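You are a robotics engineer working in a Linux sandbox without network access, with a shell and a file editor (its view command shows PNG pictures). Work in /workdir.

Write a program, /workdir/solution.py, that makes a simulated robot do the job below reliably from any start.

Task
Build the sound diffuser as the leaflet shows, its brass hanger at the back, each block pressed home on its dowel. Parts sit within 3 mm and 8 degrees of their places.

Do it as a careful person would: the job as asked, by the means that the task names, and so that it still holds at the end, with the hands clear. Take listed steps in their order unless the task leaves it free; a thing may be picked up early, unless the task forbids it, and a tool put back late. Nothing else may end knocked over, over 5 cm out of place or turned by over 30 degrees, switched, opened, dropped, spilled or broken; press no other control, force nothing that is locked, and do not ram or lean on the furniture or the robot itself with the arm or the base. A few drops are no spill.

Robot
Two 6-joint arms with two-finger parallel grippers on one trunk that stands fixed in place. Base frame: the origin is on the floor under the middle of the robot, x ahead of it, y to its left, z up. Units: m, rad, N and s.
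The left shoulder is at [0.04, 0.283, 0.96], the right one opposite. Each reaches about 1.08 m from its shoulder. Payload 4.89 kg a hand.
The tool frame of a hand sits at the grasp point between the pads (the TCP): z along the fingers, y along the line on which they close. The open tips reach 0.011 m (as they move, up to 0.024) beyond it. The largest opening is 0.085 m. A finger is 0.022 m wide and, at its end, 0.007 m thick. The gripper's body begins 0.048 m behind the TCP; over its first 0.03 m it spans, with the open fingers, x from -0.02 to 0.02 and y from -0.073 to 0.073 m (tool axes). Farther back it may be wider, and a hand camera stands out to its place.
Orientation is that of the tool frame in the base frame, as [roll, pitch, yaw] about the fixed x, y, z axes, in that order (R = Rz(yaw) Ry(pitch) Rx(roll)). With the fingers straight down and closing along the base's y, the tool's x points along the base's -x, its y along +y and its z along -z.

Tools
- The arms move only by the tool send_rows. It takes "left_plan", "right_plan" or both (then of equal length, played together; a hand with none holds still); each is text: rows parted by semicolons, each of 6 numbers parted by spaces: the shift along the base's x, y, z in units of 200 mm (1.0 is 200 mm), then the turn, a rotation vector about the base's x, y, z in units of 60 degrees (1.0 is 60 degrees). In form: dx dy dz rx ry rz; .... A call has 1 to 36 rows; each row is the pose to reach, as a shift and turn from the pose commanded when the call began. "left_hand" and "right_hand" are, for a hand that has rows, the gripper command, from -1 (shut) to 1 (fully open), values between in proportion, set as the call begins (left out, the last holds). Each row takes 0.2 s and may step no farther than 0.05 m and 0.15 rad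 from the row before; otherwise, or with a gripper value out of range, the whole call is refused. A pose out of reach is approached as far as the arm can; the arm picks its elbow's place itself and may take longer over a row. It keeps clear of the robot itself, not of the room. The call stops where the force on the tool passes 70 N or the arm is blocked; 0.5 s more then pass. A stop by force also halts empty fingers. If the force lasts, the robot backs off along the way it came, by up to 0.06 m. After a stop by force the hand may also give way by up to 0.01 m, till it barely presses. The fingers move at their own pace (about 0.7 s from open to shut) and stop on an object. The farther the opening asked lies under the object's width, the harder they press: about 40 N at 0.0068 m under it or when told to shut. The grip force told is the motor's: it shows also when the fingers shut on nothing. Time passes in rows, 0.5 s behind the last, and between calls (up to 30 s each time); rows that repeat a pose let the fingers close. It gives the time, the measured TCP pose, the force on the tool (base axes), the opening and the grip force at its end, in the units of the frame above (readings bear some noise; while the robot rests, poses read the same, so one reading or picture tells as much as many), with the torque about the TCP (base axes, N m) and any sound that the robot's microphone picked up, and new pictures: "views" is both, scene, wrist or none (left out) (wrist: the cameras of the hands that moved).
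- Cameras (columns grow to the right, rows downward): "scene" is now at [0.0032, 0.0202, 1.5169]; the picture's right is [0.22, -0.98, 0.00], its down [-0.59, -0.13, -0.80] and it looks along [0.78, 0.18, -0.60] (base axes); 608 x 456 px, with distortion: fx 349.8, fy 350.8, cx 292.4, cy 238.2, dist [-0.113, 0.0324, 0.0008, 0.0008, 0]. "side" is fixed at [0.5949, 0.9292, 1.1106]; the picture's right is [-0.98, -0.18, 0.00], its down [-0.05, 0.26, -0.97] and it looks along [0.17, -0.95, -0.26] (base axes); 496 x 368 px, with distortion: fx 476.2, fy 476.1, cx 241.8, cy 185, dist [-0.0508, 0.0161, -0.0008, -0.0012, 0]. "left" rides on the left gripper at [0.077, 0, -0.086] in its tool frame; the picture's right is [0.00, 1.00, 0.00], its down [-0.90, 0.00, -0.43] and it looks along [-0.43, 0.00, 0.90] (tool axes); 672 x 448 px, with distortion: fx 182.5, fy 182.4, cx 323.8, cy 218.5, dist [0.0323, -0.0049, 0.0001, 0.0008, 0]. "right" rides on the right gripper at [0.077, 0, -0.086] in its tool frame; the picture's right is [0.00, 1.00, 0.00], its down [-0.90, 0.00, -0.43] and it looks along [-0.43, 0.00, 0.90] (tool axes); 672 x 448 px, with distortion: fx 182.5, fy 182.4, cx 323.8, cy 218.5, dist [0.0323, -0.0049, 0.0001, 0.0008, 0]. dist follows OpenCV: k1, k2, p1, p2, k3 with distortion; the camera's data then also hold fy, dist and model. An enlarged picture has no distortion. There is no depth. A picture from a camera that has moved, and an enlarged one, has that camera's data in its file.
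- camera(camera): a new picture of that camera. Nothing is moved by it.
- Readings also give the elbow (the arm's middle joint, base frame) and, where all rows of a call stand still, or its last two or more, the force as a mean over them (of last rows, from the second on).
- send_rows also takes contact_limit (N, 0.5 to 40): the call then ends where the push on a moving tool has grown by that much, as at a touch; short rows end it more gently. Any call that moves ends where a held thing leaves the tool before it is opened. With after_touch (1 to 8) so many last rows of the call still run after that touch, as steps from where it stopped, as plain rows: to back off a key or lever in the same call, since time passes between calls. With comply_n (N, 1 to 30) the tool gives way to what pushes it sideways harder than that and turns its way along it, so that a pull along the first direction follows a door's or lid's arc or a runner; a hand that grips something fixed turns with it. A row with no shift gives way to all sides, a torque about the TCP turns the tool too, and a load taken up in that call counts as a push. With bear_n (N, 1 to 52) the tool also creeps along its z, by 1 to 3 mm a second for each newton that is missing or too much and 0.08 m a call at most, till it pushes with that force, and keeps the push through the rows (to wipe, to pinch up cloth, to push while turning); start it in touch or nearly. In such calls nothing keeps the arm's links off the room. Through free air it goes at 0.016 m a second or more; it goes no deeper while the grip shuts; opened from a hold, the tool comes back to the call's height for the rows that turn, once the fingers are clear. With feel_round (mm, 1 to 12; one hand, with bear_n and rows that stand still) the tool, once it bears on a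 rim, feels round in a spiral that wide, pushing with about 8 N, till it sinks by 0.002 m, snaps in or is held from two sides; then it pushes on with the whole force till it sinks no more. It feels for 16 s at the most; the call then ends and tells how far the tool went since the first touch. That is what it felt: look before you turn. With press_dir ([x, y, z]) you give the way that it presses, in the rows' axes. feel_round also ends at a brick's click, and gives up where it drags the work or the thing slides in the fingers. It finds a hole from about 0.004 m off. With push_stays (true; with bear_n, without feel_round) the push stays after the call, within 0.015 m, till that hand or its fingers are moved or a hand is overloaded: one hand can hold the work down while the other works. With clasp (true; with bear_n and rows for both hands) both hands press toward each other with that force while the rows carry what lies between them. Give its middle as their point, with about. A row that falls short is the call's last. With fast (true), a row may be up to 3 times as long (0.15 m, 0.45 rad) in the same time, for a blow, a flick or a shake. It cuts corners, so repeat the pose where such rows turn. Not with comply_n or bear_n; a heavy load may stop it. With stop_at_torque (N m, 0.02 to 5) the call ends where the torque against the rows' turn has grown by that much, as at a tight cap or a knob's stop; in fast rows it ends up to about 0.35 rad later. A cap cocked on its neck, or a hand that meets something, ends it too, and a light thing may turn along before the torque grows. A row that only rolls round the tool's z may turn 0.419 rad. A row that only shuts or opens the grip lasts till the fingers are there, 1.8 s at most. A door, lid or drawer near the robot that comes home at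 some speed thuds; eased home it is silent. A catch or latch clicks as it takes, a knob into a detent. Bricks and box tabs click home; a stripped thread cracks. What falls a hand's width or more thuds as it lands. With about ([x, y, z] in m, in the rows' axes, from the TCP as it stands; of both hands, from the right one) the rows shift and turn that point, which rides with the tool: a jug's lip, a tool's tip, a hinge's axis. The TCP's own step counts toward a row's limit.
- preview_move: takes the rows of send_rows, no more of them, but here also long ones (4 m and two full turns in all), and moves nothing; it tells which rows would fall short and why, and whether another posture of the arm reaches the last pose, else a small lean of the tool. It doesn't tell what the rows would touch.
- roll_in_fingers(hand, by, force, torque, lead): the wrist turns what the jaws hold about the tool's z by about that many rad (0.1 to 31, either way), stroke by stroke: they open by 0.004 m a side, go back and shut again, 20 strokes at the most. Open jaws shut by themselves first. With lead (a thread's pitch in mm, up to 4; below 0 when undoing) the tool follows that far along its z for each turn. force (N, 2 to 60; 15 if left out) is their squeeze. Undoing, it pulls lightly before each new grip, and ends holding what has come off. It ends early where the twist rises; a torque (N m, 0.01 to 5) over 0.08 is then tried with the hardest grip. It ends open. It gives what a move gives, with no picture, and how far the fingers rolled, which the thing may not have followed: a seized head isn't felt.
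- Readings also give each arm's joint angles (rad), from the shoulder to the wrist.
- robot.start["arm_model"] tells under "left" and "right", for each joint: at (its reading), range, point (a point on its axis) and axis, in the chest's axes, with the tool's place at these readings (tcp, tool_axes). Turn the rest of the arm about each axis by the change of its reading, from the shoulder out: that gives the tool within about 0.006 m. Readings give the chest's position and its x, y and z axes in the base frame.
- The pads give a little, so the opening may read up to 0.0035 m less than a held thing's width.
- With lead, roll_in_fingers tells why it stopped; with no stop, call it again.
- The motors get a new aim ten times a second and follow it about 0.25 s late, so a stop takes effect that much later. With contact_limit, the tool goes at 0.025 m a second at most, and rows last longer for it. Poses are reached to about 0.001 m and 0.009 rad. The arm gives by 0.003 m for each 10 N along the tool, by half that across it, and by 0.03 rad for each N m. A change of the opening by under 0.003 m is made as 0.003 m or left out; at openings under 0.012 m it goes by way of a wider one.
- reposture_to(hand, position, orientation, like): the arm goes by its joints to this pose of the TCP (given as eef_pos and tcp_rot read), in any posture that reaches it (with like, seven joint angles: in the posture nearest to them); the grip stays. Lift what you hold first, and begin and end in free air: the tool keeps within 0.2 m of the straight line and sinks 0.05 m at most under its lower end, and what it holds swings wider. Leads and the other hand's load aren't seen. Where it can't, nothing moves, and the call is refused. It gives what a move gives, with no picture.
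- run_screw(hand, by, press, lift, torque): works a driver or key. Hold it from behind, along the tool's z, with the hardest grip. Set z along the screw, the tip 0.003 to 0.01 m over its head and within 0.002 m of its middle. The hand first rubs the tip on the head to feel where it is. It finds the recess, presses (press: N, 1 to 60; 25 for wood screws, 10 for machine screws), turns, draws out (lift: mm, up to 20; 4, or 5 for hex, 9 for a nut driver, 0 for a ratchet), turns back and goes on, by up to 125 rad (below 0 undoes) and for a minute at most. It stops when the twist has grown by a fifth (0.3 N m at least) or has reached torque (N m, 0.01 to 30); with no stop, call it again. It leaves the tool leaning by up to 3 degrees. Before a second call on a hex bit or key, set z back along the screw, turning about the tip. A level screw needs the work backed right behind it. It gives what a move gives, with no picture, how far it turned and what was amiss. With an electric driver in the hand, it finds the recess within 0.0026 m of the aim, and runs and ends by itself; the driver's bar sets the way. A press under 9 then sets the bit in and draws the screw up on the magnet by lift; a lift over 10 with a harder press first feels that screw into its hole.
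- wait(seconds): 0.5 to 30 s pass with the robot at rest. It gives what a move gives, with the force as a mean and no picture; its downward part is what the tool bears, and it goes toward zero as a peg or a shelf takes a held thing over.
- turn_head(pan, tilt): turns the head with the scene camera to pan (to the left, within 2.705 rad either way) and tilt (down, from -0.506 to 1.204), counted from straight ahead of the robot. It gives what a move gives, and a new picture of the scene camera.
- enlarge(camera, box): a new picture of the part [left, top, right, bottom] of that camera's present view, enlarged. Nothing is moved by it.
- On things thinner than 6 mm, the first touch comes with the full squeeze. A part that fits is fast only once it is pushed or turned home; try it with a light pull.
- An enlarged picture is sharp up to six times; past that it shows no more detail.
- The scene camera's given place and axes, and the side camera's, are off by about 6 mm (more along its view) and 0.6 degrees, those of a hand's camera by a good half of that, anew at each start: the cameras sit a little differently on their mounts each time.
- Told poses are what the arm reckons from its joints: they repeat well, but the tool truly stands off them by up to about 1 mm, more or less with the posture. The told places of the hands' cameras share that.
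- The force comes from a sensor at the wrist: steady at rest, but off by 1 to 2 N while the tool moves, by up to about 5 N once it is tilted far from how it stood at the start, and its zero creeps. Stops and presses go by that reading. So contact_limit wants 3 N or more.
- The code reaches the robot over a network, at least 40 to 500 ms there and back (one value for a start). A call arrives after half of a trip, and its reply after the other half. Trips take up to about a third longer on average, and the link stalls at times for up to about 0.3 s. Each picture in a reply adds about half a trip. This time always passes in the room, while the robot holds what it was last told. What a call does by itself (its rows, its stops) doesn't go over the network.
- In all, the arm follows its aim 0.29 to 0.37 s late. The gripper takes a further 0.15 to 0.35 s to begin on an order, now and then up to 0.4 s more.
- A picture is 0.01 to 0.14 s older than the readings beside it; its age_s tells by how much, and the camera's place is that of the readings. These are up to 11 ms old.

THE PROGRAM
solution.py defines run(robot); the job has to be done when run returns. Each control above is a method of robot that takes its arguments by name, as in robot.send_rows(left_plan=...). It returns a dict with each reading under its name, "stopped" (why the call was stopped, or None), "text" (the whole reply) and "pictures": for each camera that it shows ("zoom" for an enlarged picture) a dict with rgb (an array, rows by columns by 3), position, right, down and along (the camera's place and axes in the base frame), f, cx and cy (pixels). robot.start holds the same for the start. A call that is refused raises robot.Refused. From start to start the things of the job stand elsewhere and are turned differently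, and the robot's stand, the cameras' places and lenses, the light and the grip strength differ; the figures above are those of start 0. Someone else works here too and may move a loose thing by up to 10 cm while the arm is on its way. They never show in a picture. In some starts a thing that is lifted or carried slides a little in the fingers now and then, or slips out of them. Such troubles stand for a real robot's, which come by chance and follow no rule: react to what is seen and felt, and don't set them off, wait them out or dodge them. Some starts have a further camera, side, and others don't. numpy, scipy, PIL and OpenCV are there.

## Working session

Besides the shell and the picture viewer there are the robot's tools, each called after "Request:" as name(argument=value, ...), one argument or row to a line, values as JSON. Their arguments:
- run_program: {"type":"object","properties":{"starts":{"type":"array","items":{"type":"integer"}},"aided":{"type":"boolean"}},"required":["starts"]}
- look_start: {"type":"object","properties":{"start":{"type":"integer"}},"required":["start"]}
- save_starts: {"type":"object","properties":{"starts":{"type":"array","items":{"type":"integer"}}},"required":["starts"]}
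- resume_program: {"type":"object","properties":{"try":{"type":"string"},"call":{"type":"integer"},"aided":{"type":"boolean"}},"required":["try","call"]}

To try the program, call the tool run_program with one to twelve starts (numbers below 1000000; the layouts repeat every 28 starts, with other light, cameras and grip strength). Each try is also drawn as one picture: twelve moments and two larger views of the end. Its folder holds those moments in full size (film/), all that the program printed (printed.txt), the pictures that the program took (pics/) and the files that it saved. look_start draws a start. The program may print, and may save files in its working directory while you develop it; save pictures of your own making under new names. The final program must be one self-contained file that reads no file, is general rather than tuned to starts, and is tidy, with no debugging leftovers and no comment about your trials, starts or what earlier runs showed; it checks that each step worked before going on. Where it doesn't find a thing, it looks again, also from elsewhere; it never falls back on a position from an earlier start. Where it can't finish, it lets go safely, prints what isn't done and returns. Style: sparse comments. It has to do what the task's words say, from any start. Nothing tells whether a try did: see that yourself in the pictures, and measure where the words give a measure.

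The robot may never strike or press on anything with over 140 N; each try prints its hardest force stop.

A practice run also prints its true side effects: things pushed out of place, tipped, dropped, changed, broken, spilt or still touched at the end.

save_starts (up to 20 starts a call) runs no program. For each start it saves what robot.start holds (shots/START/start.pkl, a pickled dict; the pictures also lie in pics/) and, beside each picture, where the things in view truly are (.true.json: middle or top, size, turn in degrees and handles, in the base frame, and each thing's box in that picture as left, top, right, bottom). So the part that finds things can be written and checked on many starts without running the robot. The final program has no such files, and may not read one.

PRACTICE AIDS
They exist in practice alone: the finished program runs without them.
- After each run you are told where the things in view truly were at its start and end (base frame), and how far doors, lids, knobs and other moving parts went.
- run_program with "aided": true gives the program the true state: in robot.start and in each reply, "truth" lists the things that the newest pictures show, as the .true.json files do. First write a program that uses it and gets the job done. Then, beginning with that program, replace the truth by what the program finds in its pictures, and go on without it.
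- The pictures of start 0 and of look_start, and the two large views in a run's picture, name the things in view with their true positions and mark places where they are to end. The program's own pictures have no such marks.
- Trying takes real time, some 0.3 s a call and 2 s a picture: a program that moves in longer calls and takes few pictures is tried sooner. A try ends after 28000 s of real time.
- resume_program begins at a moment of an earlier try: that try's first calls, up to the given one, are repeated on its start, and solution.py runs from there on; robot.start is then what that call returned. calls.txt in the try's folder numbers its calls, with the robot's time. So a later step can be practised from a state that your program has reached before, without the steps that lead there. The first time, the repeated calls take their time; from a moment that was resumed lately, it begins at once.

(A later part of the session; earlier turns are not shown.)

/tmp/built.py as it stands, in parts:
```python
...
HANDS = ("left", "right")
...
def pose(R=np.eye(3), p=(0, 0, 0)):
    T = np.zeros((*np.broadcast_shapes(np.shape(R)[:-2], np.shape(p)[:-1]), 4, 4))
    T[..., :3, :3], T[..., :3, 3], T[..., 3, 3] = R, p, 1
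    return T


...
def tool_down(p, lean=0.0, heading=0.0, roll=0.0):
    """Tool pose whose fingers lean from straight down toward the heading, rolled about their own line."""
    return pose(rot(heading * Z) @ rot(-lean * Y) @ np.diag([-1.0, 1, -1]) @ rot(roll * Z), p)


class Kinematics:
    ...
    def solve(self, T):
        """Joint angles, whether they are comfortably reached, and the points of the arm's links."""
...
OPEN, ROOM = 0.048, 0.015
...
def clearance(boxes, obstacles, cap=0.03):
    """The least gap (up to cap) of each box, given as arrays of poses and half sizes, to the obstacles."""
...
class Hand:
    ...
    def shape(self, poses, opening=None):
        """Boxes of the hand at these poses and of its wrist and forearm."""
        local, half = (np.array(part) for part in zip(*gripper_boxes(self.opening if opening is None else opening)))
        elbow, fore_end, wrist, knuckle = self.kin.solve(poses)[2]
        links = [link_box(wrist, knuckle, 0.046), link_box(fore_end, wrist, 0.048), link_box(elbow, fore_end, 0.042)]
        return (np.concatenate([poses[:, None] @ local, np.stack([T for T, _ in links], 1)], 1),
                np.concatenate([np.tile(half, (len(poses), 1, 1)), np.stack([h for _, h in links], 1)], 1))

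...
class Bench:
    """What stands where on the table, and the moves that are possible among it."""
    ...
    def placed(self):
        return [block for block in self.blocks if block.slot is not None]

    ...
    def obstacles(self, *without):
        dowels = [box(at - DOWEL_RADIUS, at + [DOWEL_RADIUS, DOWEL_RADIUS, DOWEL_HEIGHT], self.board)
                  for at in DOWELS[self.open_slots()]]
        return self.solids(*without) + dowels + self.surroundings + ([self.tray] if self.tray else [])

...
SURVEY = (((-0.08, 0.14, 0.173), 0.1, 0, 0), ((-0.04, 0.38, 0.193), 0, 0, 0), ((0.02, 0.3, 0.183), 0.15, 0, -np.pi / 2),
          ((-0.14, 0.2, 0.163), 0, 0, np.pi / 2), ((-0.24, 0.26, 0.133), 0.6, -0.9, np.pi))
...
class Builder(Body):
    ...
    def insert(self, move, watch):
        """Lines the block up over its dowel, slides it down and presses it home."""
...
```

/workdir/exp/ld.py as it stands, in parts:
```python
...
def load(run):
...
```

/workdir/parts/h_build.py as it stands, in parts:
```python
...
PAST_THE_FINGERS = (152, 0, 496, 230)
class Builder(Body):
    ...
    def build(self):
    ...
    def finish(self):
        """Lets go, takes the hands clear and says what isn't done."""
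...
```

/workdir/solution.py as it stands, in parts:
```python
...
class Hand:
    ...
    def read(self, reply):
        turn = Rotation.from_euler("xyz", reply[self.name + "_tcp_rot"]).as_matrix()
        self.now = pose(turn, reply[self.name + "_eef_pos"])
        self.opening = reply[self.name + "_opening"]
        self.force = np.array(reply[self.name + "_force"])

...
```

```bash
cd /workdir && cat parts/h_build.py parts/x_exp.py
```

```text
# Left hand's survey poses over the table, from the board's middle: place, lean, heading, roll.
SURVEY = (((-0.08, 0.14, 0.173), 0.1, 0, 0), ((-0.04, 0.38, 0.193), 0, 0, 0), ((0.02, 0.3, 0.183), 0.15, 0, -np.pi / 2),
          ((-0.14, 0.2, 0.163), 0, 0, np.pi / 2), ((-0.24, 0.26, 0.133), 0.6, -0.9, np.pi))
SURVEY_SHIFTS = ((0, 0, 0), (-0.1, 0.06, 0.03), (0.05, -0.02, 0.06))
PAST_THE_FINGERS = (152, 0, 496, 230)


class Builder(Body):
    def __init__(self, robot):
        super().__init__(robot)
        self.bench = None
        self.unpressed = []

    def go(self, hand, goal, aside=None, wary=False):
        """A move through free air; a wary one also keeps above blocks that aren't known."""
        obstacles = self.bench.obstacles(hand.held)
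        if wary:
            obstacles.append(box([-0.3, -0.6, TABLE], [0.2, 0.6, 0.09], self.bench.board))
        self.travel(hand, goal, obstacles, aside)

    def park(self):
        left, right = self.hands
        self.go(left, left.park, right.park, wary=True)

    def find_board(self):
        """The board's rough pose, by the head camera."""
        for turn in (0, 0.3, -0.3):
            around = rot(turn * Z) @ [0.85, 0, 0.76]
            self.turn_head(around)
            board, score = spot_board(self.look(None, around + CORNERS * [0.25, 0.45, 0]), around)
            if score > 0.55:
                self.turn_head(board[:3, 3])
                view = self.look(None, apply(board, CORNERS * [0.17, 0.16, 0.03] + [-0.08, 0, 0]))
                board, covariance, count = fit_board(view, board, np.repeat([0.03, 0.02], 3), 0.008, 0.06)
                if count > 80:
                    return copy.copy(view), board, covariance
        raise Trouble("the board wasn't found")

    def read_leaflet(self):
        board = self.bench.board
        for size in (1, 0.7, 1.6):
            plan = read_plan(self.look(None, apply(board, CORNERS * [0.04, 0.22, 0.15] * size + [0.2, 0, 0.1])))
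            if plan is not None:
                return plan
        for hand in self.hands:
            middle = apply(board, [0.18, 0, 0.06])
            tool = viewpoint(hand, middle, unit([-1, 0, 0.8]), 0.4, self.bench.obstacles())
            if tool is not None:
                self.go(hand, tool, wary=True)
                plan = read_plan(self.look(hand, middle + CORNERS * [0.04, 0.22, 0.12]))
                if plan is not None:
                    return plan
        raise Trouble("the leaflet couldn't be read")

    def survey(self, shift):
        """Pictures of the whole table, by the head and then by both hands."""
        board = self.bench.board
        self.park()
        views = [self.look(None, apply(board, CORNERS * [0.17, 0.16, 0.03] + [-0.08, y, 0] + shift * X))
                 for y in (-0.27, 0, 0.27)]
        for place, lean, heading, roll in SURVEY:
            goals = []
            for hand in self.hands:
                tool = board @ tool_down(np.add(place, shift) * [1, hand.side, 1], lean, heading * hand.side, roll * hand.side)
                tools = pose(tool[:3, :3], tool[:3, 3] - np.outer(np.arange(0, 0.2, 0.01), X))
                free = hand.kin.solve(tools)[1] & (hand.leeway(tools, self.bench.obstacles()) > ROOM)
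                goals.append(tools[free.argmax()] if free.any() else hand.aim)
            self.go(self.hands[0], *goals, wary=True)
            views += [self.look(hand, frame=PAST_THE_FINGERS) for hand in self.hands]
        return views

    def sight_board(self, views):
        """The board as each hand picture shows it."""
        guess, views = self.bench.board, [view for view in views if view.hand]
        widest = sorted(views, key=lambda view: -view.sees(apply(guess, DOWELS * 1.3)).sum())[:2]
        first = max((fit_board(view, guess, np.full(6, 0.02), 0.02, 0.06) for view in widest), key=lambda fit: fit[2])[0]
        fits = [(view, *fit_board(view, level(first), np.full(6, 0.01), 0.012, 0.02)) for view in views]
        self.note("board", [fit[3] for fit in fits])
        return [(copy.copy(view), T, covariance) for view, T, covariance, count in fits if count > 35]

    def settle(self, sightings, views, felt=None):
        """Takes on the board pose and the cameras' mounts that explain the sightings."""
        board, mounts = calibrate(sightings, self.bench.board, felt)
        self.mounts.update(mounts)
        for view in views:
            view.T = view.told @ self.mounts[view.hand]
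        for block in self.bench.blocks:
            block.T = board @ inv(self.bench.board) @ block.T
        self.bench.board = board
        self.note("settled", board[:3, 3], felt or 0, *(np.r_[T[:3, 3], rotvec(T[:3, :3])] for T in mounts.values()))
        for block in self.bench.blocks:
            block.T = fit_block(views, block.kind, block.T, self.bench.solids(block))
        self.bench.measure([view for view in views if not view.hand])

    def set_up(self):
        self.send({hand: thin_out(hand.aim, hand.swing(hand.aim, hand.park)) for hand in self.hands},
                  {hand: OPEN for hand in self.hands})
        sightings, views = [self.find_board()], []
        self.bench = Bench(self.hands, level(sightings[0][1]), [])
        self.bench.plan = self.read_leaflet()
        for shift in SURVEY_SHIFTS:
            fresh = self.survey(shift)
            views += fresh
            sightings += self.sight_board(fresh)
            if all(sum(view.hand is hand for view, _, _ in sightings) >= 2 for hand in self.hands):
                break
        else:
            raise Trouble("the hands' cameras didn't make out the board")
        self.settle(sightings, views)
        if not hanger_at_back(views, self.bench.board):
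            raise Trouble("the board's hanger isn't at the back")
        if not self.recognise(views):
            self.take_stock(views)
        self.bench.measure([view for view in views if not view.hand])
        spots = [[x, y, 0] for x in (-0.075, -0.04, 0) for y in (-0.06, -0.02, 0.02, 0.06)]
        self.settle(sightings, views, self.touch(apply(self.bench.board, spots)))

    def touch(self, points, force=None):
        """Sets shut fingertips down on one of the points and gives the height felt; pushes there if asked."""
        hand, tool = self.bench.poke(points)
        self.go(hand, shifted(tool, 0.025 * Z))
        self.grip(hand, 0)
        touched = self.move(hand, shifted(tool, -0.015 * Z), contact_limit=4)
        height = tip_corners(hand.now, 0)[:, 2].min() if touched else None
        if touched and force:
            self.push(hand, force)
        self.move(hand, shifted(tool, 0.025 * Z))
        self.grip(hand, OPEN)
        return height

    def push(self, hand, force):
        self.send({hand: [hand.aim] * 8}, bear_n=force, press_dir=[0, 0, -1])

    def recognise(self, views):
        """Keeps the loose blocks that the views bear out and looks for the rest; tells whether all are known."""
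        bench = self.bench
        for block in bench.loose():
            solids = bench.solids(block)
            T = fit_block(views, block.kind, block.T, solids)
            edges, colour, count = evidence(views, T[None], np.array([block.kind]), solids)
            if edges * colour > 0.45:
                block.T = T
                block.seek_hole(views, solids)
            elif count > 20:
                bench.blocks.remove(block)
        wanted = np.bincount(bench.plan) - np.bincount([block.kind for block in bench.blocks], minlength=4)
        if wanted.any():
            bench.blocks += find_blocks(views, bench.board[2, 3] + TABLE, jig_boxes(bench.board), bench.blocks, wanted)
        self.note("known", wanted, np.bincount([block.kind for block in bench.blocks], minlength=4))
        return len(bench.blocks) == len(bench.plan)

    def take_stock(self, views=()):
        """Surveys the table, from further places as long as a block is missing."""
        for shift in SURVEY_SHIFTS[bool(views):]:
            views = [*views[-13:], *self.survey(shift)]
            if self.recognise(views):
                return

    def seek_hole(self, block):
        """Looks at a block's end faces until it is plain which one has the hole."""
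        block.inspected = True
        for end in sorted((-1, 1), key=lambda end: end * (block.T[0, 2] - 2 * block.T[2, 2])):
            axis = block.T[:3, 2] * end
            face = block.place + block.half[2] * axis
            for hand in sorted(self.hands, key=lambda hand: -hand.side * (face[1] + 0.2 * axis[1])):
                other = self.other(hand)
                obstacles = self.bench.obstacles() + other.boxes(other.park)
                tool = viewpoint(hand, face, unit(axis + 0.4 * Z), 0.22, obstacles, self.bench.solids(block))
                if tool is not None:
                    self.go(hand, tool)
                    block.seek_hole([self.look(hand, block.corners(0.03))], self.bench.solids(block))
                    break
            if block.certainty >= 1.5:
                return

    def watch_pose(self, move):
        """Where the idle hand sees the block from the side as it hovers over its dowel."""
        other, tool, height = self.other(move.hand), move.target @ move.grasp, self.bench.hover(move.slot)
        side = tool[:3, 1] * np.sign(tool[:3, 1] @ [-0.5, other.side, 0])
        arm = [part for lift in (0, height + 0.03) for part in move.hand.boxes(shifted(tool, lift * Z), 0.012)]
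        above = box([-0.3, -0.6, TABLE], [0.2, 0.6, 0.085], self.bench.board)
        return viewpoint(other, move.target[:3, 3] + height * Z, unit(side + 0.5 * Z), 0.32,
                         self.bench.obstacles() + arm + [above])

    def pick(self, move, aside):
        """Takes the block, once a close look has borne out where it is; tells whether it did."""
        hand, block, bench = move.hand, move.block, self.bench
        self.go(hand, raised(block.T @ move.grasp, APPROACH), aside)
        view, solids = self.look(hand, block.corners(0.045)), bench.solids(block)
        T = fit_block([view], block.kind, block.T, solids, (0.003, 0.003, 0.0006, 0.01, 0.01, 0.06), (0.004, 0.002, 0.0012))
        edges, colour, count = evidence([view], T[None], np.array([block.kind]), solids)
        self.note("pick", edges, colour, count, T[:3, 3] - block.place, rotvec(T[:3, :3] @ block.T[:3, :3].T))
        if count > 6 and (edges < 0.35 or colour < 0.4):
            raise Trouble(f"a {NAMES[block.kind]} block is no longer where it was")
        block.T = T
        block.seek_hole([view], solids)
        if block.T is not T:
            return False
        goal = T @ move.grasp
        self.move(hand, raised(goal, APPROACH), goal, contact_limit=8)
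        if gap(hand.now, goal)[0] > 0.003:
            raise Trouble("the fingers met something on their way down")
        self.grip(hand, 0)
        hand.held, hand.grasp = block, inv(T) @ hand.now
        self.check_hold(hand)
        return True

    def check_hold(self, hand):
        if abs(hand.opening - WIDTH) > 0.0035:
            raise Trouble(f"the {hand.name} hand doesn't hold its block")

    def release(self, hand):
        self.grip(hand, OPEN)
        hand.held = None

    def put_down(self, hand, target):
        block, goal = hand.held, target @ hand.grasp
        self.go(hand, raised(goal, 0.03))
        self.check_hold(hand)
        self.move(hand, shifted(goal, -0.002 * Z), contact_limit=5)
        block.T = target
        self.release(hand)

    def measure_grasp(self, hand, slot, cameras):
        """Finds how the block really sits in the fingers, also if it has slid."""
        bench, block = self.bench, hand.held
        T, kinds, solids = hand.now @ inv(hand.grasp), np.array([block.kind]), bench.solids(block)
        points = np.vstack([apply(T, CORNERS * (block.half + 0.012)), apply(bench.board, DOWELS[slot] + CORNERS * [0.05, 0.05, 0])])
        views = [self.look(camera, points) for camera in cameras]

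        def fit(grasp):
            T, trued = fit_held(views, block.kind, hand.now, grasp, bench.board, bench.placed(), solids)
            return evidence(trued, T[None], kinds, solids)[0][0], T, trued

        score, T, trued = fit(hand.grasp)
        self.note("held", score, (inv(hand.now) @ T - inv(hand.grasp))[:3, 3], rotvec((inv(hand.now) @ T @ hand.grasp)[:3, :3]),
                  *(a.eye - b.eye for a, b in zip(trued, views)))
        if score < 0.55:
            across, y = unit(np.cross(hand.now[:3, 1], Z)), hand.now[:3, 1]
            a, down, turn = np.mgrid[-0.009:0.01:0.0015, -0.003:0.02:0.0015, -0.4:0.41:0.04].reshape(3, -1, 1)
            slid = pose(rot(turn * y), hand.now[:3, 3] + a * across - down * Z) @ pose(hand.now[:3, :3]) @ inv(hand.grasp)
            merits = merit(views[-1:], slid, np.repeat(kinds, len(slid)), solids)
            score, T, trued = max([(score, T, trued), *(fit(inv(slid[i]) @ hand.now) for i in np.argsort(-merits)[:4])],
                                  key=lambda result: result[0])
            self.note("slid", score, (inv(hand.now) @ T - inv(hand.grasp))[:3, 3], rotvec((inv(hand.now) @ T @ hand.grasp)[:3, :3]))
        if sum(hole_vote(view, T @ FLIP, block.half, solids) for view in trued) > 1.5:
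            self.note("hole on top")
        return inv(T) @ hand.now if score > 0.35 else hand.grasp

    def insert(self, move, watch):
        """Lines the block up over its dowel, slides it down and presses it home."""
        hand, block, other, height = move.hand, move.block, self.other(move.hand), self.bench.hover(move.slot)
        self.heard = ""
        for _ in range(5):
            self.go(hand, shifted(move.target @ hand.grasp, height * Z), watch)
            self.check_hold(hand)
            if watch is not None and gap(other.now, watch)[0] > 0.05:
                self.go(other, watch)
            before = hand.grasp
            hand.grasp = self.measure_grasp(hand, move.slot, [hand] if watch is None else [hand, other])
            goal = move.target @ hand.grasp
            if np.any(np.greater(gap(inv(before), inv(hand.grasp)), (0.004, 0.06))):
                if np.isinf(self.bench.rate(hand, goal[None], self.bench.obstacles(block), height, 0.002)[0][0]):
                    raise Trouble("a block has slid too far in the fingers")
                continue
            self.move(hand, shifted(goal, height * Z), goal, contact_limit=12)
            if "snap" not in self.heard:
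                self.check_hold(hand)
            if "snap" in self.heard or hand.now[2, 3] - goal[2, 3] < 0.005:
                break
        else:
            raise Trouble(f"a {NAMES[block.kind]} block wouldn't go onto its dowel")
        if "snap" not in self.heard:
            self.push(hand, 30)
        block.T, block.slot = move.target, move.slot
        self.release(hand)
        if "snap" not in self.heard:
            self.press_home(block)

    def press_home(self, block):
        """Presses on top of a block that the grip alone didn't get home."""
        self.unpressed.append(block)
        top = block.place + block.half[2] * Z
        for force in (42, 52):
            height = self.touch([top], force)
            if height is None:
                self.unpressed.remove(block)
                block.slot = None
                raise Trouble(f"a {NAMES[block.kind]} block isn't on its dowel")
            if "snap" in self.heard:
                self.unpressed.remove(block)
                return

    def step(self, kind):
        if not self.bench.loose(kind):
            raise Trouble(f"a {NAMES[kind]} block is missing")
        for block in self.bench.loose(kind):
            if block.certainty < 1.5 and not block.inspected:
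                self.seek_hole(block)
        move = self.bench.next_move(kind)
        if move is None:
            raise Trouble(f"no way was found to take a {NAMES[kind]} block")
        self.note("move", move)
        watch = None if move.slot is None else self.watch_pose(move)
        if self.pick(move, watch):
            if move.slot is None:
                self.put_down(move.hand, move.target)
            else:
                self.insert(move, watch)

    def free_hands(self):
        for hand in self.hands:
            if hand.held and abs(hand.opening - WIDTH) < 0.0035:
                self.put_down(hand, self.bench.refuge(hand))
            elif hand.held or hand.opening < WIDTH:
                self.release(hand)

    def build(self):
        self.set_up()
        in_trouble, idle = False, 0
        while self.bench.open_slots() and idle < 12:
            left = len(self.bench.open_slots())
            try:
                if in_trouble:
                    self.free_hands()
                    self.take_stock()
                in_trouble = False
                self.step(min(self.bench.plan[self.bench.open_slots()]))
            except Trouble as trouble:
                print(f"{trouble}; looking again")
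                in_trouble, idle = True, idle + 1
            idle = idle + 1 if len(self.bench.open_slots()) == left else 0

    def finish(self):
        """Lets go, takes the hands clear and says what isn't done."""
        if self.bench is None:
            print("Not done: no block is placed.")
            return
        for action in (self.free_hands, self.free_hands, self.park):
            try:
                action()
            except Trouble as trouble:
                print(trouble)
        missing = len(DOWELS) - len(self.bench.placed())
        if missing or self.unpressed:
            print(f"Not done: {missing} blocks aren't placed, {len(self.unpressed)} weren't heard to snap home.")
        else:
            print("Done: all blocks are pressed home.")

    def note(self, *what):
        pass


def run(robot):
    builder = Builder(robot)
    try:
        builder.build()
    except (Trouble, robot.Refused) as trouble:
        print(trouble)
    builder.finish()
import pickle
LOG=[]
class Rec:
    def __init__(s,robot):
        s.r=robot; s.start=robot.start; s.Refused=robot.Refused; s.last=robot.start
        LOG.append(('start',{},robot.start))
    def __getattr__(s,n):
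        f=getattr(s.r,n)
        def g(**k):
            r=f(**k); LOG.append((n,k,r))
            if 'left_eef_pos' in r: s.last=r
            return r
        return g
def save():
    pickle.dump(LOG,open('log.pkl','wb'))
def tcp(r,h):
    return pose(Rotation.from_euler('xyz',r[h+'_tcp_rot']).as_matrix(),r[h+'_eef_pos'])
class XArm:
    def __init__(s,robot,h):
        s.r=robot;s.h=h;s.aim=tcp(robot.start,h)
    def rows(s,goals,step=0.045,turn=0.14):
        out=[];A=s.aim
        for B in goals:
            d,a=gap(A,B);n=max(1,int(np.ceil(max(d/step,a/turn))))
            out+=[between(A,B,(i+1)/n) for i in range(n)];A=B
        return out
    def go(s,*goals,step=0.045,grip=None,**k):
        R=s.rows(goals,step)
        if grip is not None: k[s.h+'_hand']=float(np.clip(grip/0.0425-1,-1,1))
        for i in range(0,len(R),18):
            P=R[i:i+18]
            txt=";".join(" ".join(f"{v:.5f}" for v in np.r_[(T[:3,3]-s.aim[:3,3])/0.2,rotvec(T[:3,:3]@s.aim[:3,:3].T)/(np.pi/3)]) for T in P)
            r=s.r.send_rows(**{s.h+'_plan':txt},**k)
            s.aim=P[-1]
            M=tcp(r,s.h)
            print(s.h,'t',r['clock'],'pos',np.round(M[:3,3],4),'err mm',np.round((M[:3,3]-s.aim[:3,3])*1e3,1),'mrad',np.round(rotvec(M[:3,:3]@s.aim[:3,:3].T)*1e3,1),'F',r[s.h+'_force'],'M',r[s.h+'_moment'],'open',r[s.h+'_opening'],r[s.h+'_grip_force'],r['stopped'],{a:b for a,b in r.items() if 'sound' in a})
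            if r['stopped']:
                s.aim=M;break
        return r
    def zoom(s,box):
        return s.r.enlarge(camera=s.h,box=box)['pictures']['zoom']
```

```bash
cd /workdir && cat exp/mock.py exp/ld.py
```

```text
import sys;sys.path.insert(0,'/workdir/exp')
from ld import *
import ld,traceback
W=pickle.load(open('/workdir/exp/world.pkl','rb'))
PLAN=np.array(['RNTD'.index(c) for c in 'DNTDRRTNRTTRDNDNDRTN'])
COL=np.array([(170,45,40),(228,195,140),(25,125,125),(75,44,34)],float)
LIGHT=unit([-.35,.25,.9])
class Refused(Exception): pass
def random_world(seed):
    rng=np.random.default_rng(seed)
    w=dict(W[0]);B=pose(p=[rng.choice([.89,.94]),rng.choice([-.05,0,.05,.1,.15]),.772]);S=B@inv(w['B'])
    w['B']=B;w['wall']=(S@w['wall'][0],w['wall'][1]);w['clutter']=[(S@T,h) for T,h in w['clutter']]
    spots=[(3,-.018,y) for y in (.175,.245,.315,-.175,-.245,-.315)]+[(2,-.088,y) for y in (.245,.315,-.175,-.245,-.315)]+[(1,-.088,.175)]+[(1,-.157,y) for y in (-.28,-.21,-.14,-.07)]+[(0,-.157,y) for y in (0,.07,.14,.21,.28)]
    spots.pop(rng.choice([2,5]))
    tray=box([*w['low'],TABLE],[*w['high'],TRAY],B)
    bl=[(k,B@pose(rot(rng.normal()*.03*Z),[x,y,TRAY+HALVES[k][2]]),3) for k,x,y in spots]
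    for i in rng.permutation(20)[:rng.integers(9,17)]:
        k,T,_=bl[i]
        for _ in range(200):
            R=rot(rng.uniform(0,6.3)*Z)@(rot(np.pi/2*Y) if k else np.eye(3))
            p=apply(inv(B),T[:3,3])+rng.uniform(-.08,.08,3);e=np.abs(R)@HALVES[k]
            on=np.all(p[:2]>w['low']+.004)&np.all(p[:2]<w['high']-.004)
            p[2]=(TRAY if on else TABLE)+e[2];N=B@pose(R,p)
            if clearance((N[None],HALVES[k]),jig_boxes(B)[:5]+[(b[1],HALVES[b[0]]) for j,b in enumerate(bl) if j!=i]+([] if on else [tray])+w['clutter']+[w['wall']])[0]>.001 and p[0]>-.25:
                bl[i]=(k,N,3);break
    w['blocks']=bl
    return w
class Mock:
    Refused=Refused
    def __init__(s,w,seed=0,trouble=0.0,snap=22):
        s.rng=np.random.default_rng(seed);s.w=w;s.B=w['B'];s.trouble=trouble;s.snap=snap
        s.start=pickle.load(open('/workdir/shots/0/start.pkl','rb'))
        s.h={n:Hand(n,s.start) for n in HANDS}
        for h in s.h.values(): h.cmd=h.now;h.held=None
        s.blocks=[Block(k,T.copy()) for k,T,c in w['blocks']]
        s.mount={n:nudged(np.eye(4),s.rng.normal(size=6)*[.0015,.0015,.003,.004,.004,.004]*(2 if n=='scene' else 1)) for n in ('scene',*HANDS)}
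        s.head=View(s.start['pictures']['scene']).T
        s.clock=0;s.cpu=time.process_time();s.own=0;s.pics=0;s.calls=0;s.events=[];s.save=None;s.usedcpu=0
        s.tray=box([*w['low'],TABLE],[*w['high'],TRAY],s.B)
        s.fixed=jig_boxes(s.B)+[s.tray,w['wall'],*w['clutter'],box([-.62,-1,-1],[-.45,-.51,.243],s.B)]
    def enter(s): d=time.process_time()-s.cpu;s.clock+=d+.3;s.usedcpu+=d;s.calls+=1
    def ev(s,*a): s.events.append(a[0]);print(f'   [mock {s.clock:.0f}]',*a)
    def reply(s,**k):
        r=dict(stopped=None,clock=s.clock,pictures={});r.update(k)
        for n,h in s.h.items():
            r[n+'_eef_pos']=list(h.now[:3,3]);r[n+'_tcp_rot']=list(Rotation.from_matrix(h.now[:3,:3]).as_euler('xyz'));r[n+'_opening']=h.opening;r[n+'_force']=[0,0,0]
        s.cpu=time.process_time();return r
    def turn_head(s,pan,tilt):
        s.enter();s.clock+=1.5
        a=rot(pan*Z)@rot(tilt*Y)@X;r=unit(np.cross(a,Z));s.head=pose(np.array([r,np.cross(a,r),a]).T,s.head[:3,3])
        p=dict(s.start['pictures']['scene']);p.update(right=r,down=np.cross(a,r),along=a)
        return s.reply(pictures={'scene':p})
    def enlarge(s,camera,box):
        s.enter();s.pics+=1;s.clock+=.15
        raw=s.start['pictures'][camera];H,Wd=raw['rgb'].shape[:2]
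        assert 0<=box[0]<box[2]<=Wd and 0<=box[1]<box[3]<=H,box
        k=Wd/(box[2]-box[0]);f=raw['f']*k;c=(np.array([raw['cx'],raw['cy']])-box[:2])*k
        told=s.head if camera=='scene' else s.h[camera].now@CAMERA
        im=s.render(told@s.mount[camera],f,c,H,Wd,camera)
        if s.save: cv2.imwrite(f'{s.save}/{s.pics:03d}_{camera}.png',bgr(im))
        return s.reply(pictures={'zoom':dict(rgb=im,position=told[:3,3],right=told[:3,0],down=told[:3,1],along=told[:3,2],f=f,cx=c[0],cy=c[1])})
    def render(s,C,f,c,H,Wd,camera):
        v,u=np.mgrid[:H,:Wd].astype(np.float32);rays=(np.stack([(u-c[0])/f,(v-c[1])/f,u*0+1],-1)@C[:3,:3].T).astype(np.float32)
        im=np.zeros((H,Wd,3),np.float32)+(120,30,40);depth=np.full((H,Wd),9.,np.float32)
        J=jig_boxes(s.B)
        objs=[(*box([-.29,-.52,TABLE-.03],[.4,.6,TABLE],s.B),(205,160,100),''),(*s.tray,(115,110,115),''),(*J[0],(230,165,90),'')]+[(*j,(190,135,75),'') for j in J[1:5]]
        objs+=[(*box([.16,-.18,TABLE],[.17,.18,.2],s.B),(230,230,225),'')]
        objs+=[(*box(d-[.004,.004,0],d+[.004,.004,.014],s.B),(190,135,70),'cyl') for d in DOWELS]
        objs+=[(b.T,b.half,COL[b.kind],'hole') for b in s.blocks]
        for n,h in s.h.items(): objs+=[(T,hf,(45,45,50),'') for T,hf in h.boxes()[:8 if n==camera else 15]]
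        for T,hf,col,kind in objs:
            q=apply(inv(C)@T,CORNERS*hf)
            if q[:,2].max()<.005: continue
            if q[:,2].min()>.005:
                uv=q[:,:2]/q[:,2:]*f+c;lo=np.clip(np.floor(uv.min(0)),0,[Wd,H]).astype(int);hi=np.clip(np.ceil(uv.max(0))+1,0,[Wd,H]).astype(int)
            else: lo,hi=(0,0),(Wd,H)
            sl=np.s_[lo[1]:hi[1],lo[0]:hi[0]]
            if depth[sl].size==0: continue
            o=apply(inv(T),C[:3,3]).astype(np.float32);d=rays[sl]@T[:3,:3].astype(np.float32)+np.float32(1e-9);hf=np.float32(hf)
            a,b=(-hf-o)/d,(hf-o)/d;mn=np.minimum(a,b);mx=np.maximum(a,b)
            near=np.maximum(np.maximum(mn[...,0],mn[...,1]),mn[...,2]);far=np.minimum(np.minimum(mx[...,0],mx[...,1]),mx[...,2])
            if kind=='cyl':
                A=d[...,0]**2+d[...,1]**2;Bq=d[...,:2]@o[:2];D=Bq**2-A*(o[:2]@o[:2]-.004**2);r=np.sqrt(np.maximum(D,0))
                near=np.maximum((-Bq-r)/A,mn[...,2]);far=np.where(D>0,np.minimum((-Bq+r)/A,mx[...,2]),-1)
            hit=(near<far)&(near>0)&(near<depth[sl])
            p=o+near[hit][:,None]*d[hit];ax=np.abs(p/hf).argmax(1);n=np.eye(3)[ax]*np.sign(p)
            if kind=='cyl': n=np.where(p[:,2:]>hf[2]-1e-5,Z,unit(p*[1,1,0]))
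            sh=.62+.38*(n@T[:3,:3].T)@LIGHT
            if kind=='hole': sh=sh*np.where((n[:,2]<0)&(np.hypot(p[:,0],p[:,1])<.0045),.45,1)
            im[sl][hit]=sh[:,None]*col;depth[sl][hit]=near[hit]
        im=cv2.GaussianBlur(im,(0,0),.9)+s.rng.standard_normal(im.shape,np.float32)*1.5
        return np.clip(im,0,255).astype(np.uint8)
    def dowel_of(s,T,half):
        foot=apply(inv(s.B),apply(T,-half[2]*Z));d=np.linalg.norm(DOWELS[:,:2]-foot[:2],axis=1)
        return d.argmin() if d.min()<.0023 and T[2,2]>.99 else None
    def gaps(s,h,poses):
        free=[box(d-[.0035,.0035,0],d+[.0035,.0035,.014],s.B) for d in DOWELS]
        obs=s.fixed+[b.box for b in s.blocks if b is not h.held]
        g=clearance(h.shape(poses),obs+free,.003).min(1)
        if h.held:
            P=poses@inv(h.grasp);k=s.dowel_of(P[-1],h.held.half)
            g=np.minimum(g,clearance((P,h.held.half),obs+[d for i,d in enumerate(free) if i!=k],.003))
        return g
    def drop(s,b,spread=.06):
        for _ in range(500):
            R=rot(s.rng.uniform(0,6.3)*Z)@rot(s.rng.choice([0,1,1,1,2])*np.pi/2*Y);e=np.abs(R)@b.half
            p=apply(inv(s.B),b.place)+s.rng.uniform(-1,1,3)*spread;spread+=.001
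            for z in (TABLE,TRAY,.014):
                p[2]=z+e[2];N=s.B@pose(R,p)
                under=z==TABLE or (z==TRAY and np.all(p[:2]>s.w['low'])&np.all(p[:2]<s.w['high'])) or (z>0 and np.all(abs(p[:2])<[.06,.08]))
                if under and p[0]>-.26 and clearance((N[None],b.half),s.fixed+[o.box for o in s.blocks if o is not b]+[box([-.065,-.085,0],[.065,.085,.014],s.B)])[0]>-1e-4:
                    b.T=N;return
        raise RuntimeError
    def set_grip(s,h,w):
        if h.held:
            if w>.04:
                b=h.held;h.held=None;h.opening=w
                if b.slot is None:
                    low=apply(inv(s.B),b.corners())[:,2].min();k=np.abs(b.T[2,:3]).argmax()
                    if s.dowel_of(b.T,b.half) is not None and low<.012: b.T=shifted(b.T,(.001-low)*Z)
                    elif low<TRAY+.004 and abs(b.T[2,k])>.95:
                        a=b.T[:3,k]*np.sign(b.T[2,k]);b.T=nudged(b.T,np.r_[0,0,0,np.cross(a,Z)]);b.T=shifted(b.T,((TRAY if low>TRAY-.005 else TABLE)-apply(inv(s.B),b.corners())[:,2].min())*Z)
                    else: s.ev('DROPPED',low);s.drop(b)
            return
        if w<h.opening-.002:
            for b in s.blocks:
                L=inv(h.now)@b.T;k=np.abs(L[1,:3]).argmax()
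                pad=np.array([[x,L[1,3],fingertip(.038)-z] for x in np.arange(-.01,.011,.002) for z in np.arange(.001,.038,.002)])
                if abs(L[1,3])<.012 and np.all(abs(apply(inv(L),pad))<b.half,axis=1).sum()>12 and w<2*b.half[k]:
                    if b.slot is not None: s.ev('GRIPPED PLACED')
                    L=nudged(L,np.r_[0,-L[1,3],0,np.cross(L[:3,k]*np.sign(L[1,k]),Y)])
                    h.held=b;h.grasp=inv(L);h.opening=2*b.half[k];b.T=h.now@L;return
        h.opening=w
    def send_rows(s,contact_limit=None,bear_n=None,press_dir=None,**k):
        s.enter();plans={};out={}
        for n,h in s.h.items():
            if n+'_plan' in k:
                rows=np.array([[float(v) for v in r.split()] for r in k[n+'_plan'].split(';')])
                if len(rows)>36: raise Refused('rows')
                P=[h.cmd]+[nudged(h.cmd,r*np.repeat([.2,np.pi/3],3)) for r in rows]
                for a,b in zip(P,P[1:]):
                    d,an=gap(a,b)
                    if d>.05 or an>.15: raise Refused(f'step {d} {an}')
                q,ok,_=h.kin.solve(np.array(P));sp=h.kin._angles(np.array(P))[1]
                if sp.min()<.002 or np.any((q<h.kin.range[:,0])|(q>h.kin.range[:,1])) or np.abs(np.diff(q,axis=0)).max()>.6: s.ev('REACH',n,sp.min(),np.abs(np.diff(q,axis=0)).max())
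                m=int(max(gap(a,b)[0] for a,b in zip(P,P[1:]))/.0007)+1 if contact_limit else 4
                plans[h]=np.array([between(a,b,(i+1)/m) for a,b in zip(P,P[1:]) for i in range(m)]);nrows=len(rows)
                if n+'_hand' in k: s.set_grip(h,(k[n+'_hand']+1)*.0425);s.clock+=.5
            else: assert n+'_hand' not in k
        end=len(next(iter(plans.values())));stopped=None;full=end
        for h,P in plans.items():
            far=gap(h.cmd,P[-1])[0]>.08
            if far and s.trouble and not contact_limit:
                if h.held and s.rng.random()<s.trouble:
                    if s.rng.random()<.3:
                        end=min(end,len(P)//2);b=h.held;b.T=P[end]@inv(h.grasp);h.held=None;h.opening=0;s.drop(b);stopped='left the tool';s.ev('slip out')
                    else:
                        d=np.r_[s.rng.normal()*.002,0,s.rng.uniform(0,.007),0,s.rng.normal()*.12,0];L=inv(h.grasp)
                        h.grasp=inv(pose(rot(d[3:]),d[:3])@L);s.ev('slide',d.round(3))
                elif not h.held and P[-1][2,3]<.9 and s.rng.random()<s.trouble/2:
                    c=[b for b in s.blocks if b.slot is None and np.linalg.norm(b.place-P[-1][:3,3])<.08]
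                    if c: s.drop(c[0],.07);s.ev('moved')
            g=s.gaps(h,P)
            bad=np.nonzero(g<min(g[0]-.0002,-.0007 if contact_limit else -.004))[0]
            if len(bad) and bad[0]<end:
                end=max(bad[0],1);stopped='contact' if contact_limit else 'force'
                if not contact_limit: s.ev('COLLISION',h.name,end/len(P),P[end][:3,3])
            elif g[:end].min()<min(g[0]-.0005,-.001): s.ev('graze',h.name,g.min().round(4))
        if len(plans)==2 or True:
            a,b=s.h.values();PA=plans.get(a,np.tile(a.now,(full,1,1)))[:end:3];PB=plans.get(b,np.tile(b.now,(full,1,1)))[:end:3]
            if not contact_limit:
                SA,SB=a.shape(PA),b.shape(PB);m=min(clearance((SA[0][i],SA[1][i]),list(zip(SB[0][i],SB[1][i]))).min() for i in range(len(PA)))
                if m<.005: s.ev('ARMS',m)
        for h,P in plans.items():
            d=gap(h.cmd,P[end-1]);h.cmd=P[end-1]
            if d[0]>1e-4 or d[1]>1e-3: h.now=nudged(h.cmd,s.rng.uniform(-1,1,6)*np.repeat([.0004,.004],3)*(0 if stopped else 1))
            if h.held and h.held.slot is None: h.held.T=h.now@inv(h.grasp)
            if bear_n:
                b=h.held or min(s.blocks,key=lambda b:np.linalg.norm(b.place+b.half[2]*Z-tip_corners(h.now,0).mean(0)))
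                kk=s.dowel_of(b.T,b.half)
                if kk is not None and b.slot is None and min(bear_n,33 if h.held else 99)>=s.snap and apply(inv(s.B),b.corners())[:,2].min()<.012:
                    b.slot=kk;b.err=(b.place-apply(s.B,DOWELS[kk]))[:2];b.T=pose(level(b.T)[:3,:3],apply(s.B,DOWELS[kk]+b.half[2]*Z));out['heard']='snap'
        s.clock+=.5+(max(nrows*.2,d[0]/.025) if contact_limit else nrows*.2*end/full)
        return s.reply(stopped=stopped,**out)
def desc(T):
    return f"lean {np.degrees(np.arccos(-T[2,2])):3.0f} head {np.degrees(np.arctan2(T[1,2],T[0,2])):4.0f} cam {'top' if T[2,0]>0 else 'und'}"
def play(w,seed,verbose=0,save=None,**k):
    m=Mock(w,seed,**k);m.save=save
    G['read_plan']=lambda v:PLAN;G['hanger_at_back']=lambda *a:True
    def note(self,what,*a):
        if not verbose: return
        if what=='move':
            mv=a[0];print(f"{m.clock:4.0f} {NAMES[mv.block.kind]:8}{mv.hand.name:5} slot {mv.slot} cost {mv.cost:5.1f} | {desc(mv.block.T@mv.grasp)} -> {desc(mv.target@mv.grasp)}")
        elif verbose>1: print(f'   {m.clock:4.0f}',what,*[np.round(x,4) for x in a])
    G['Builder'].note=note
    if verbose>1: print(w['B'][:3,3],*(np.r_[T[:3, 3], rotvec(T[:3, :3])] for T in m.mount.values()))
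    try: G['run'](m)
    except Exception: traceback.print_exc()
    ok=[b for b in m.blocks if b.slot is not None and PLAN[b.slot]==b.kind]
    print('RESULT',seed,'placed',len(ok),'clock',round(m.clock),'cpu',round(m.usedcpu),'pics',m.pics,'calls',m.calls,'maxerr',np.round(max([np.abs(b.err).max() for b in ok]+[0]),4),dict(collections.Counter(m.events)),flush=True)
if __name__=='__main__':
    import argparse;p=argparse.ArgumentParser();p.add_argument('w',type=int,nargs='+');p.add_argument('-v',type=int,default=0);p.add_argument('-t',type=float,default=0);p.add_argument('-s',type=float,default=22);p.add_argument('--save')
    a=p.parse_args()
    for s in a.w: play(W[s] if s in W else random_world(s),s,a.v,a.save,trouble=a.t,snap=a.s)
import pickle,sys,time
import numpy as np
np.set_printoptions(precision=4,suppress=True,linewidth=170)
def build(*names):
    src=''.join(open(f'/workdir/parts/{n}.py').read() for n in names)
    open('/tmp/built.py','w').write(src)
    g={};exec(compile(src,'/tmp/built.py','exec'),g);return g
import glob,os
def allparts(): return sorted(os.path.basename(f)[:-3] for f in glob.glob('/workdir/parts/[a-w]_*.py'))
G=build(*allparts());globals().update({k:v for k,v in G.items() if not k.startswith('__')})
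CEN={0:(.89,.05),1:(.94,.05),2:(.89,.1),3:(.94,.05),4:(.94,.1),5:(.89,-.05),6:(.89,.1),7:(.94,0),8:(.94,.15),9:(.94,0),10:(.89,.05),11:(.94,0),12:(.94,.1),13:(.94,.15),14:(.89,-.05),15:(.89,0),16:(.94,.1),17:(.89,.1),18:(.94,-.05),19:(.94,.05),20:(.89,.05),21:(.94,.1),22:(.94,0),23:(.89,0),24:(.89,.05),25:(.89,.15),26:(.89,.1),27:(.89,0)}
STARTS=[0,4,5,8,13,18,22,25]
class Replay:
    def __init__(s,L): s.start=L[0][2]
    def enlarge(s,**k): return s.next
def load(run):
    L=pickle.load(open(f'/workdir/runs/{run}/log.pkl','rb'))
    r=Replay(L);b=Body(r);V=[]
    for n,k,rep in L:
        if 'left_eef_pos' in rep:
            for h in b.hands: h.read(rep)
        if n=='enlarge':
            r.next=rep;h={'left':b.hands[0],'right':b.hands[1]}.get(k['camera'])
            V.append(b.look(h,frame=k['box']))
    return b,V,L
def bgr(im): return np.clip(im[...,::-1],0,255).astype(np.uint8).copy()
def draw(im,view,segs,col=(0,255,0),k=1):
    for a,b in view.project(np.asarray(segs)):
        if max(abs(a).max(),abs(b).max())<5000: cv2.line(im,tuple(((a+.5)*k*16-8).astype(int)),tuple(((b+.5)*k*16-8).astype(int)),col,1,cv2.LINE_AA,4)
def montage(path,ims,cols):
    H=max(i.shape[0] for i in ims);W=max(i.shape[1] for i in ims)
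    M=np.zeros((-(-len(ims)//cols)*H,cols*W,3),np.uint8)
    for k,i in enumerate(ims): M[k//cols*H:k//cols*H+i.shape[0],k%cols*W:k%cols*W+i.shape[1]]=i if i.ndim==3 else i[...,None]
    cv2.imwrite(path,M)
def loadcal(s):
    B,M=pickle.load(open('/workdir/exp/cal.pkl','rb'))[s]
    b,V,L=load(f'008_start{s}')
    for v in V: v.T=v.told@M[v.hand.name if v.hand else 'scene']
    return b,V,L,B
```

```bash
cd /workdir && cat > exp/t.py <<'E'
import sys;sys.path.insert(0,'/workdir/exp')
from ld import *
W=pickle.load(open('/workdir/exp/world.pkl','rb'))
st=pickle.load(open('/workdir/shots/0/start.pkl','rb'))
hands=[Hand(n,st) for n in HANDS]
for cx in (.89,.94):
  for cy in (-.05,.05,.15):
    B=pose(p=[cx,cy,.772]);b=Bench(hands,B,[0]*20)
    out=[]
    for place,lean,heading,roll in SURVEY:
        for h in hands:
            h.opening=OPEN
            tool=B@tool_down(np.array(place)*[1,h.side,1],lean,heading*h.side,roll*h.side)
            g=clearance(h.shape(tool[None]),b.obstacles())[0]
            out.append(f"{int(h.kin.solve(tool)[1])}:{g.min()*1e3:.0f}@{g.argmin()}")
    print(cx,cy,out)
E
python exp/t.py; cat pr.sh; ls runs
```

```text
0.89 -0.05 ['1:30@0', '1:30@0', '1:30@0', '1:30@0', '1:30@0', '1:30@0', '1:30@0', '1:30@0', '1:-3@14', '1:-2@14']
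0.89 0.05 ['1:30@0', '1:30@0', '1:30@0', '1:30@0', '1:30@0', '1:30@0', '1:30@0', '1:30@0', '1:-4@14', '1:-2@13']
0.89 0.15 ['1:30@0', '1:30@0', '1:30@0', '1:30@0', '1:30@0', '1:30@0', '1:30@0', '1:30@0', '1:17@14', '1:-8@13']
0.94 -0.05 ['1:30@0', '1:30@0', '1:30@0', '1:30@0', '1:30@0', '1:30@0', '1:30@0', '1:30@0', '1:-2@13', '1:-4@14']
0.94 0.05 ['1:30@0', '1:30@0', '1:30@0', '1:30@0', '1:30@0', '1:30@0', '1:30@0', '1:30@0', '1:-5@14', '1:-2@13']
0.94 0.15 ['1:30@0', '0:30@0', '1:30@0', '1:30@0', '1:30@0', '0:-1@14', '1:30@0', '1:30@0', '1:9@14', '1:-8@13']
#!/bin/bash
# print the newest run's output
d=$(ls -d /workdir/runs/* | sort -V | tail -1); echo $d; cat $d/printed.txt
003_start0
004_start0
005_start0
006_start0
007_start1
007_start2
007_start3
007_start4
007_start5
007_start6
008_start0
008_start13
008_start18
008_start22
008_start25
008_start4
008_start5
008_start8
```

```bash
cd /workdir && df -h /workdir | tail -1 && du -sh runs && python - <<'E'
import re
s=open('parts/h_build.py').read()
s=s.replace("""                tools = pose(tool[:3, :3], tool[:3, 3] - np.outer(np.arange(0, 0.2, 0.01), X))
""","""                tools = pose(tool[:3, :3], tool[:3, 3] + NEARBY * [1, hand.side, 1])
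""")
s=s.replace("""PAST_THE_FINGERS""","""NEARBY = np.array(sorted(itertools.product(np.arange(-0.2, 0.01, 0.02), (0, -0.03, -0.06), (0, 0.03)), key=np.linalg.norm))
PAST_THE_FINGERS""",1)
open('parts/h_build.py','w').write(s)
E
cat > parts/x_exp.py <<'E'


import pickle, traceback, time
np.set_printoptions(precision=4, suppress=True, linewidth=220)
LOG = []
class Enough(BaseException): pass
class Rec:
    def __init__(s, robot):
        s.r = robot; s.start = robot.start; s.Refused = robot.Refused; s.last = robot.start; s.n = 0
        LOG.append(('start', {}, robot.start))
    def __getattr__(s, n):
        f = getattr(s.r, n)
        def g(**k):
            r = f(**k); LOG.append((n, k, r)); s.n += 1
            if 'left_eef_pos' in r: s.last = r
            if n == 'send_rows':
                hs = [h for h in HANDS if h + '_plan' in k]
                opts = {a: (round(b, 2) if isinstance(b, float) else b) for a, b in k.items() if not a.endswith('_plan')}
                if opts or r['stopped'] or r.get('heard'):
                    print(f"    #{s.n} {r['clock']:.1f}", len(k[hs[0] + '_plan'].split(';')), opts,
                          *[f"{h} p{r[h+'_eef_pos']} F{r[h+'_force']} o{r[h+'_opening']}" for h in hs], r['stopped'], r.get('heard', ''))
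            return r
        return g
def desc(T):
    return f"lean {np.degrees(np.arccos(-T[2,2])):3.0f} head {np.degrees(np.arctan2(T[1,2],T[0,2])):4.0f} cam {'top' if T[2,0]>0 else 'und'}"
def _note(self, what, *a):
    r = self.robot
    if what == 'move':
        if len(self.bench.placed()) >= LIMIT: raise Enough
        mv = a[0]
        print(f"#{r.n} {r.last['clock']:4.0f} MOVE {NAMES[mv.block.kind]} at {mv.block.place} z{mv.block.T[:3,2].round(2)} c{mv.block.certainty:.1f} {mv.hand.name} slot {mv.slot} cost {mv.cost:.1f} | {desc(mv.block.T@mv.grasp)} -> {desc(mv.target@mv.grasp)}")
    else:
        print(f"  #{r.n} {r.last['clock']:4.0f}", what, *[np.round(x, 4) for x in a])
Builder.note = _note
def run(robot):
    robot = Rec(robot)
    builder = Builder(robot)
    try:
        try:
            builder.build()
        except (Trouble, robot.Refused) as trouble:
            print(trouble)
        except Enough:
            pass
        builder.finish()
    except Exception:
        print(traceback.format_exc())
    print('clock', robot.last['clock'], 'cpu', time.process_time())
    pickle.dump(LOG, open('log.pkl', 'wb'))
E
cat > dbg.sh <<'E'
#!/bin/bash
# debug build: dbg.sh [block limit]
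cd /workdir; cat parts/[a-x]_*.py > solution.py; echo "LIMIT = ${1:-99}" >> solution.py; python -c "import ast;ast.parse(open('solution.py').read())"
E
chmod +x dbg.sh; ./dbg.sh 3; OMP_NUM_THREADS=1 python exp/mock.py 5 -v 1
```

```text
/dev/vda        252G  2.1G   80G   3% /
358M	runs
  55 red     right slot 4 cost   5.0 | lean   7 head  -41 cam und -> lean   8 head    0 cam und
  76 red     left  slot 5 cost   4.7 | lean  18 head   28 cam und -> lean   8 head    0 cam und
  97 red     right slot 8 cost   4.4 | lean   8 head    7 cam top -> lean   8 head    0 cam top
 119 red     left  slot 11 cost   4.4 | lean   7 head   28 cam und -> lean   8 head    0 cam und
 140 red     left  slot 17 cost   3.2 | lean   1 head  -95 cam top -> lean   0 head    0 cam und
 157 natural left  slot 1 cost   6.7 | lean  37 head  -59 cam und -> lean  52 head    0 cam top
 180 natural right slot 7 cost   7.2 | lean  19 head  149 cam und -> lean  60 head    0 cam top
 203 natural right slot 13 cost   7.1 | lean  37 head  -23 cam top -> lean  52 head    0 cam und
 227 natural left  slot 15 cost   2.6 | lean   1 head  -10 cam top -> lean   0 head    0 cam und
 248 natural right slot 19 cost   9.0 | lean  44 head  -17 cam und -> lean  45 head    0 cam top
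 273 teal    left  slot 2 cost   6.6 | lean  44 head  -90 cam und -> lean  45 head    0 cam und
 302 teal    left  slot 6 cost   8.7 | lean  30 head -127 cam top -> lean  68 head    0 cam und
 326 teal    right slot 9 cost   4.2 | lean  23 head    1 cam und -> lean  23 head    0 cam und
 350 teal    left  slot 10 cost   3.5 | lean  30 head   -1 cam und -> lean  30 head    0 cam und
 373 teal    right slot None cost  10.0 | lean   8 head  -23 cam und -> lean   8 head  -90 cam und
 389 teal    right slot 18 cost   6.4 | lean  23 head   90 cam top -> lean  68 head    0 cam und
 411 brown   left  slot 0 cost   3.1 | lean  23 head    2 cam und -> lean  23 head    0 cam und
 430 brown   right slot 3 cost   4.6 | lean  15 head    1 cam und -> lean  15 head    0 cam und
 450 brown   left  slot 12 cost   2.5 | lean  23 head   -3 cam und -> lean  23 head    0 cam und
 472 brown   right slot 14 cost   9.4 | lean  45 head  -28 cam und -> lean  45 head    0 cam top
 498 brown   left  slot 16 cost   3.6 | lean  23 head    3 cam und -> lean  23 head    0 cam und
Done: all blocks are pressed home.
RESULT 5 placed 20 clock 524 cpu 25 pics 77 calls 239 maxerr 0.0007 {}
```

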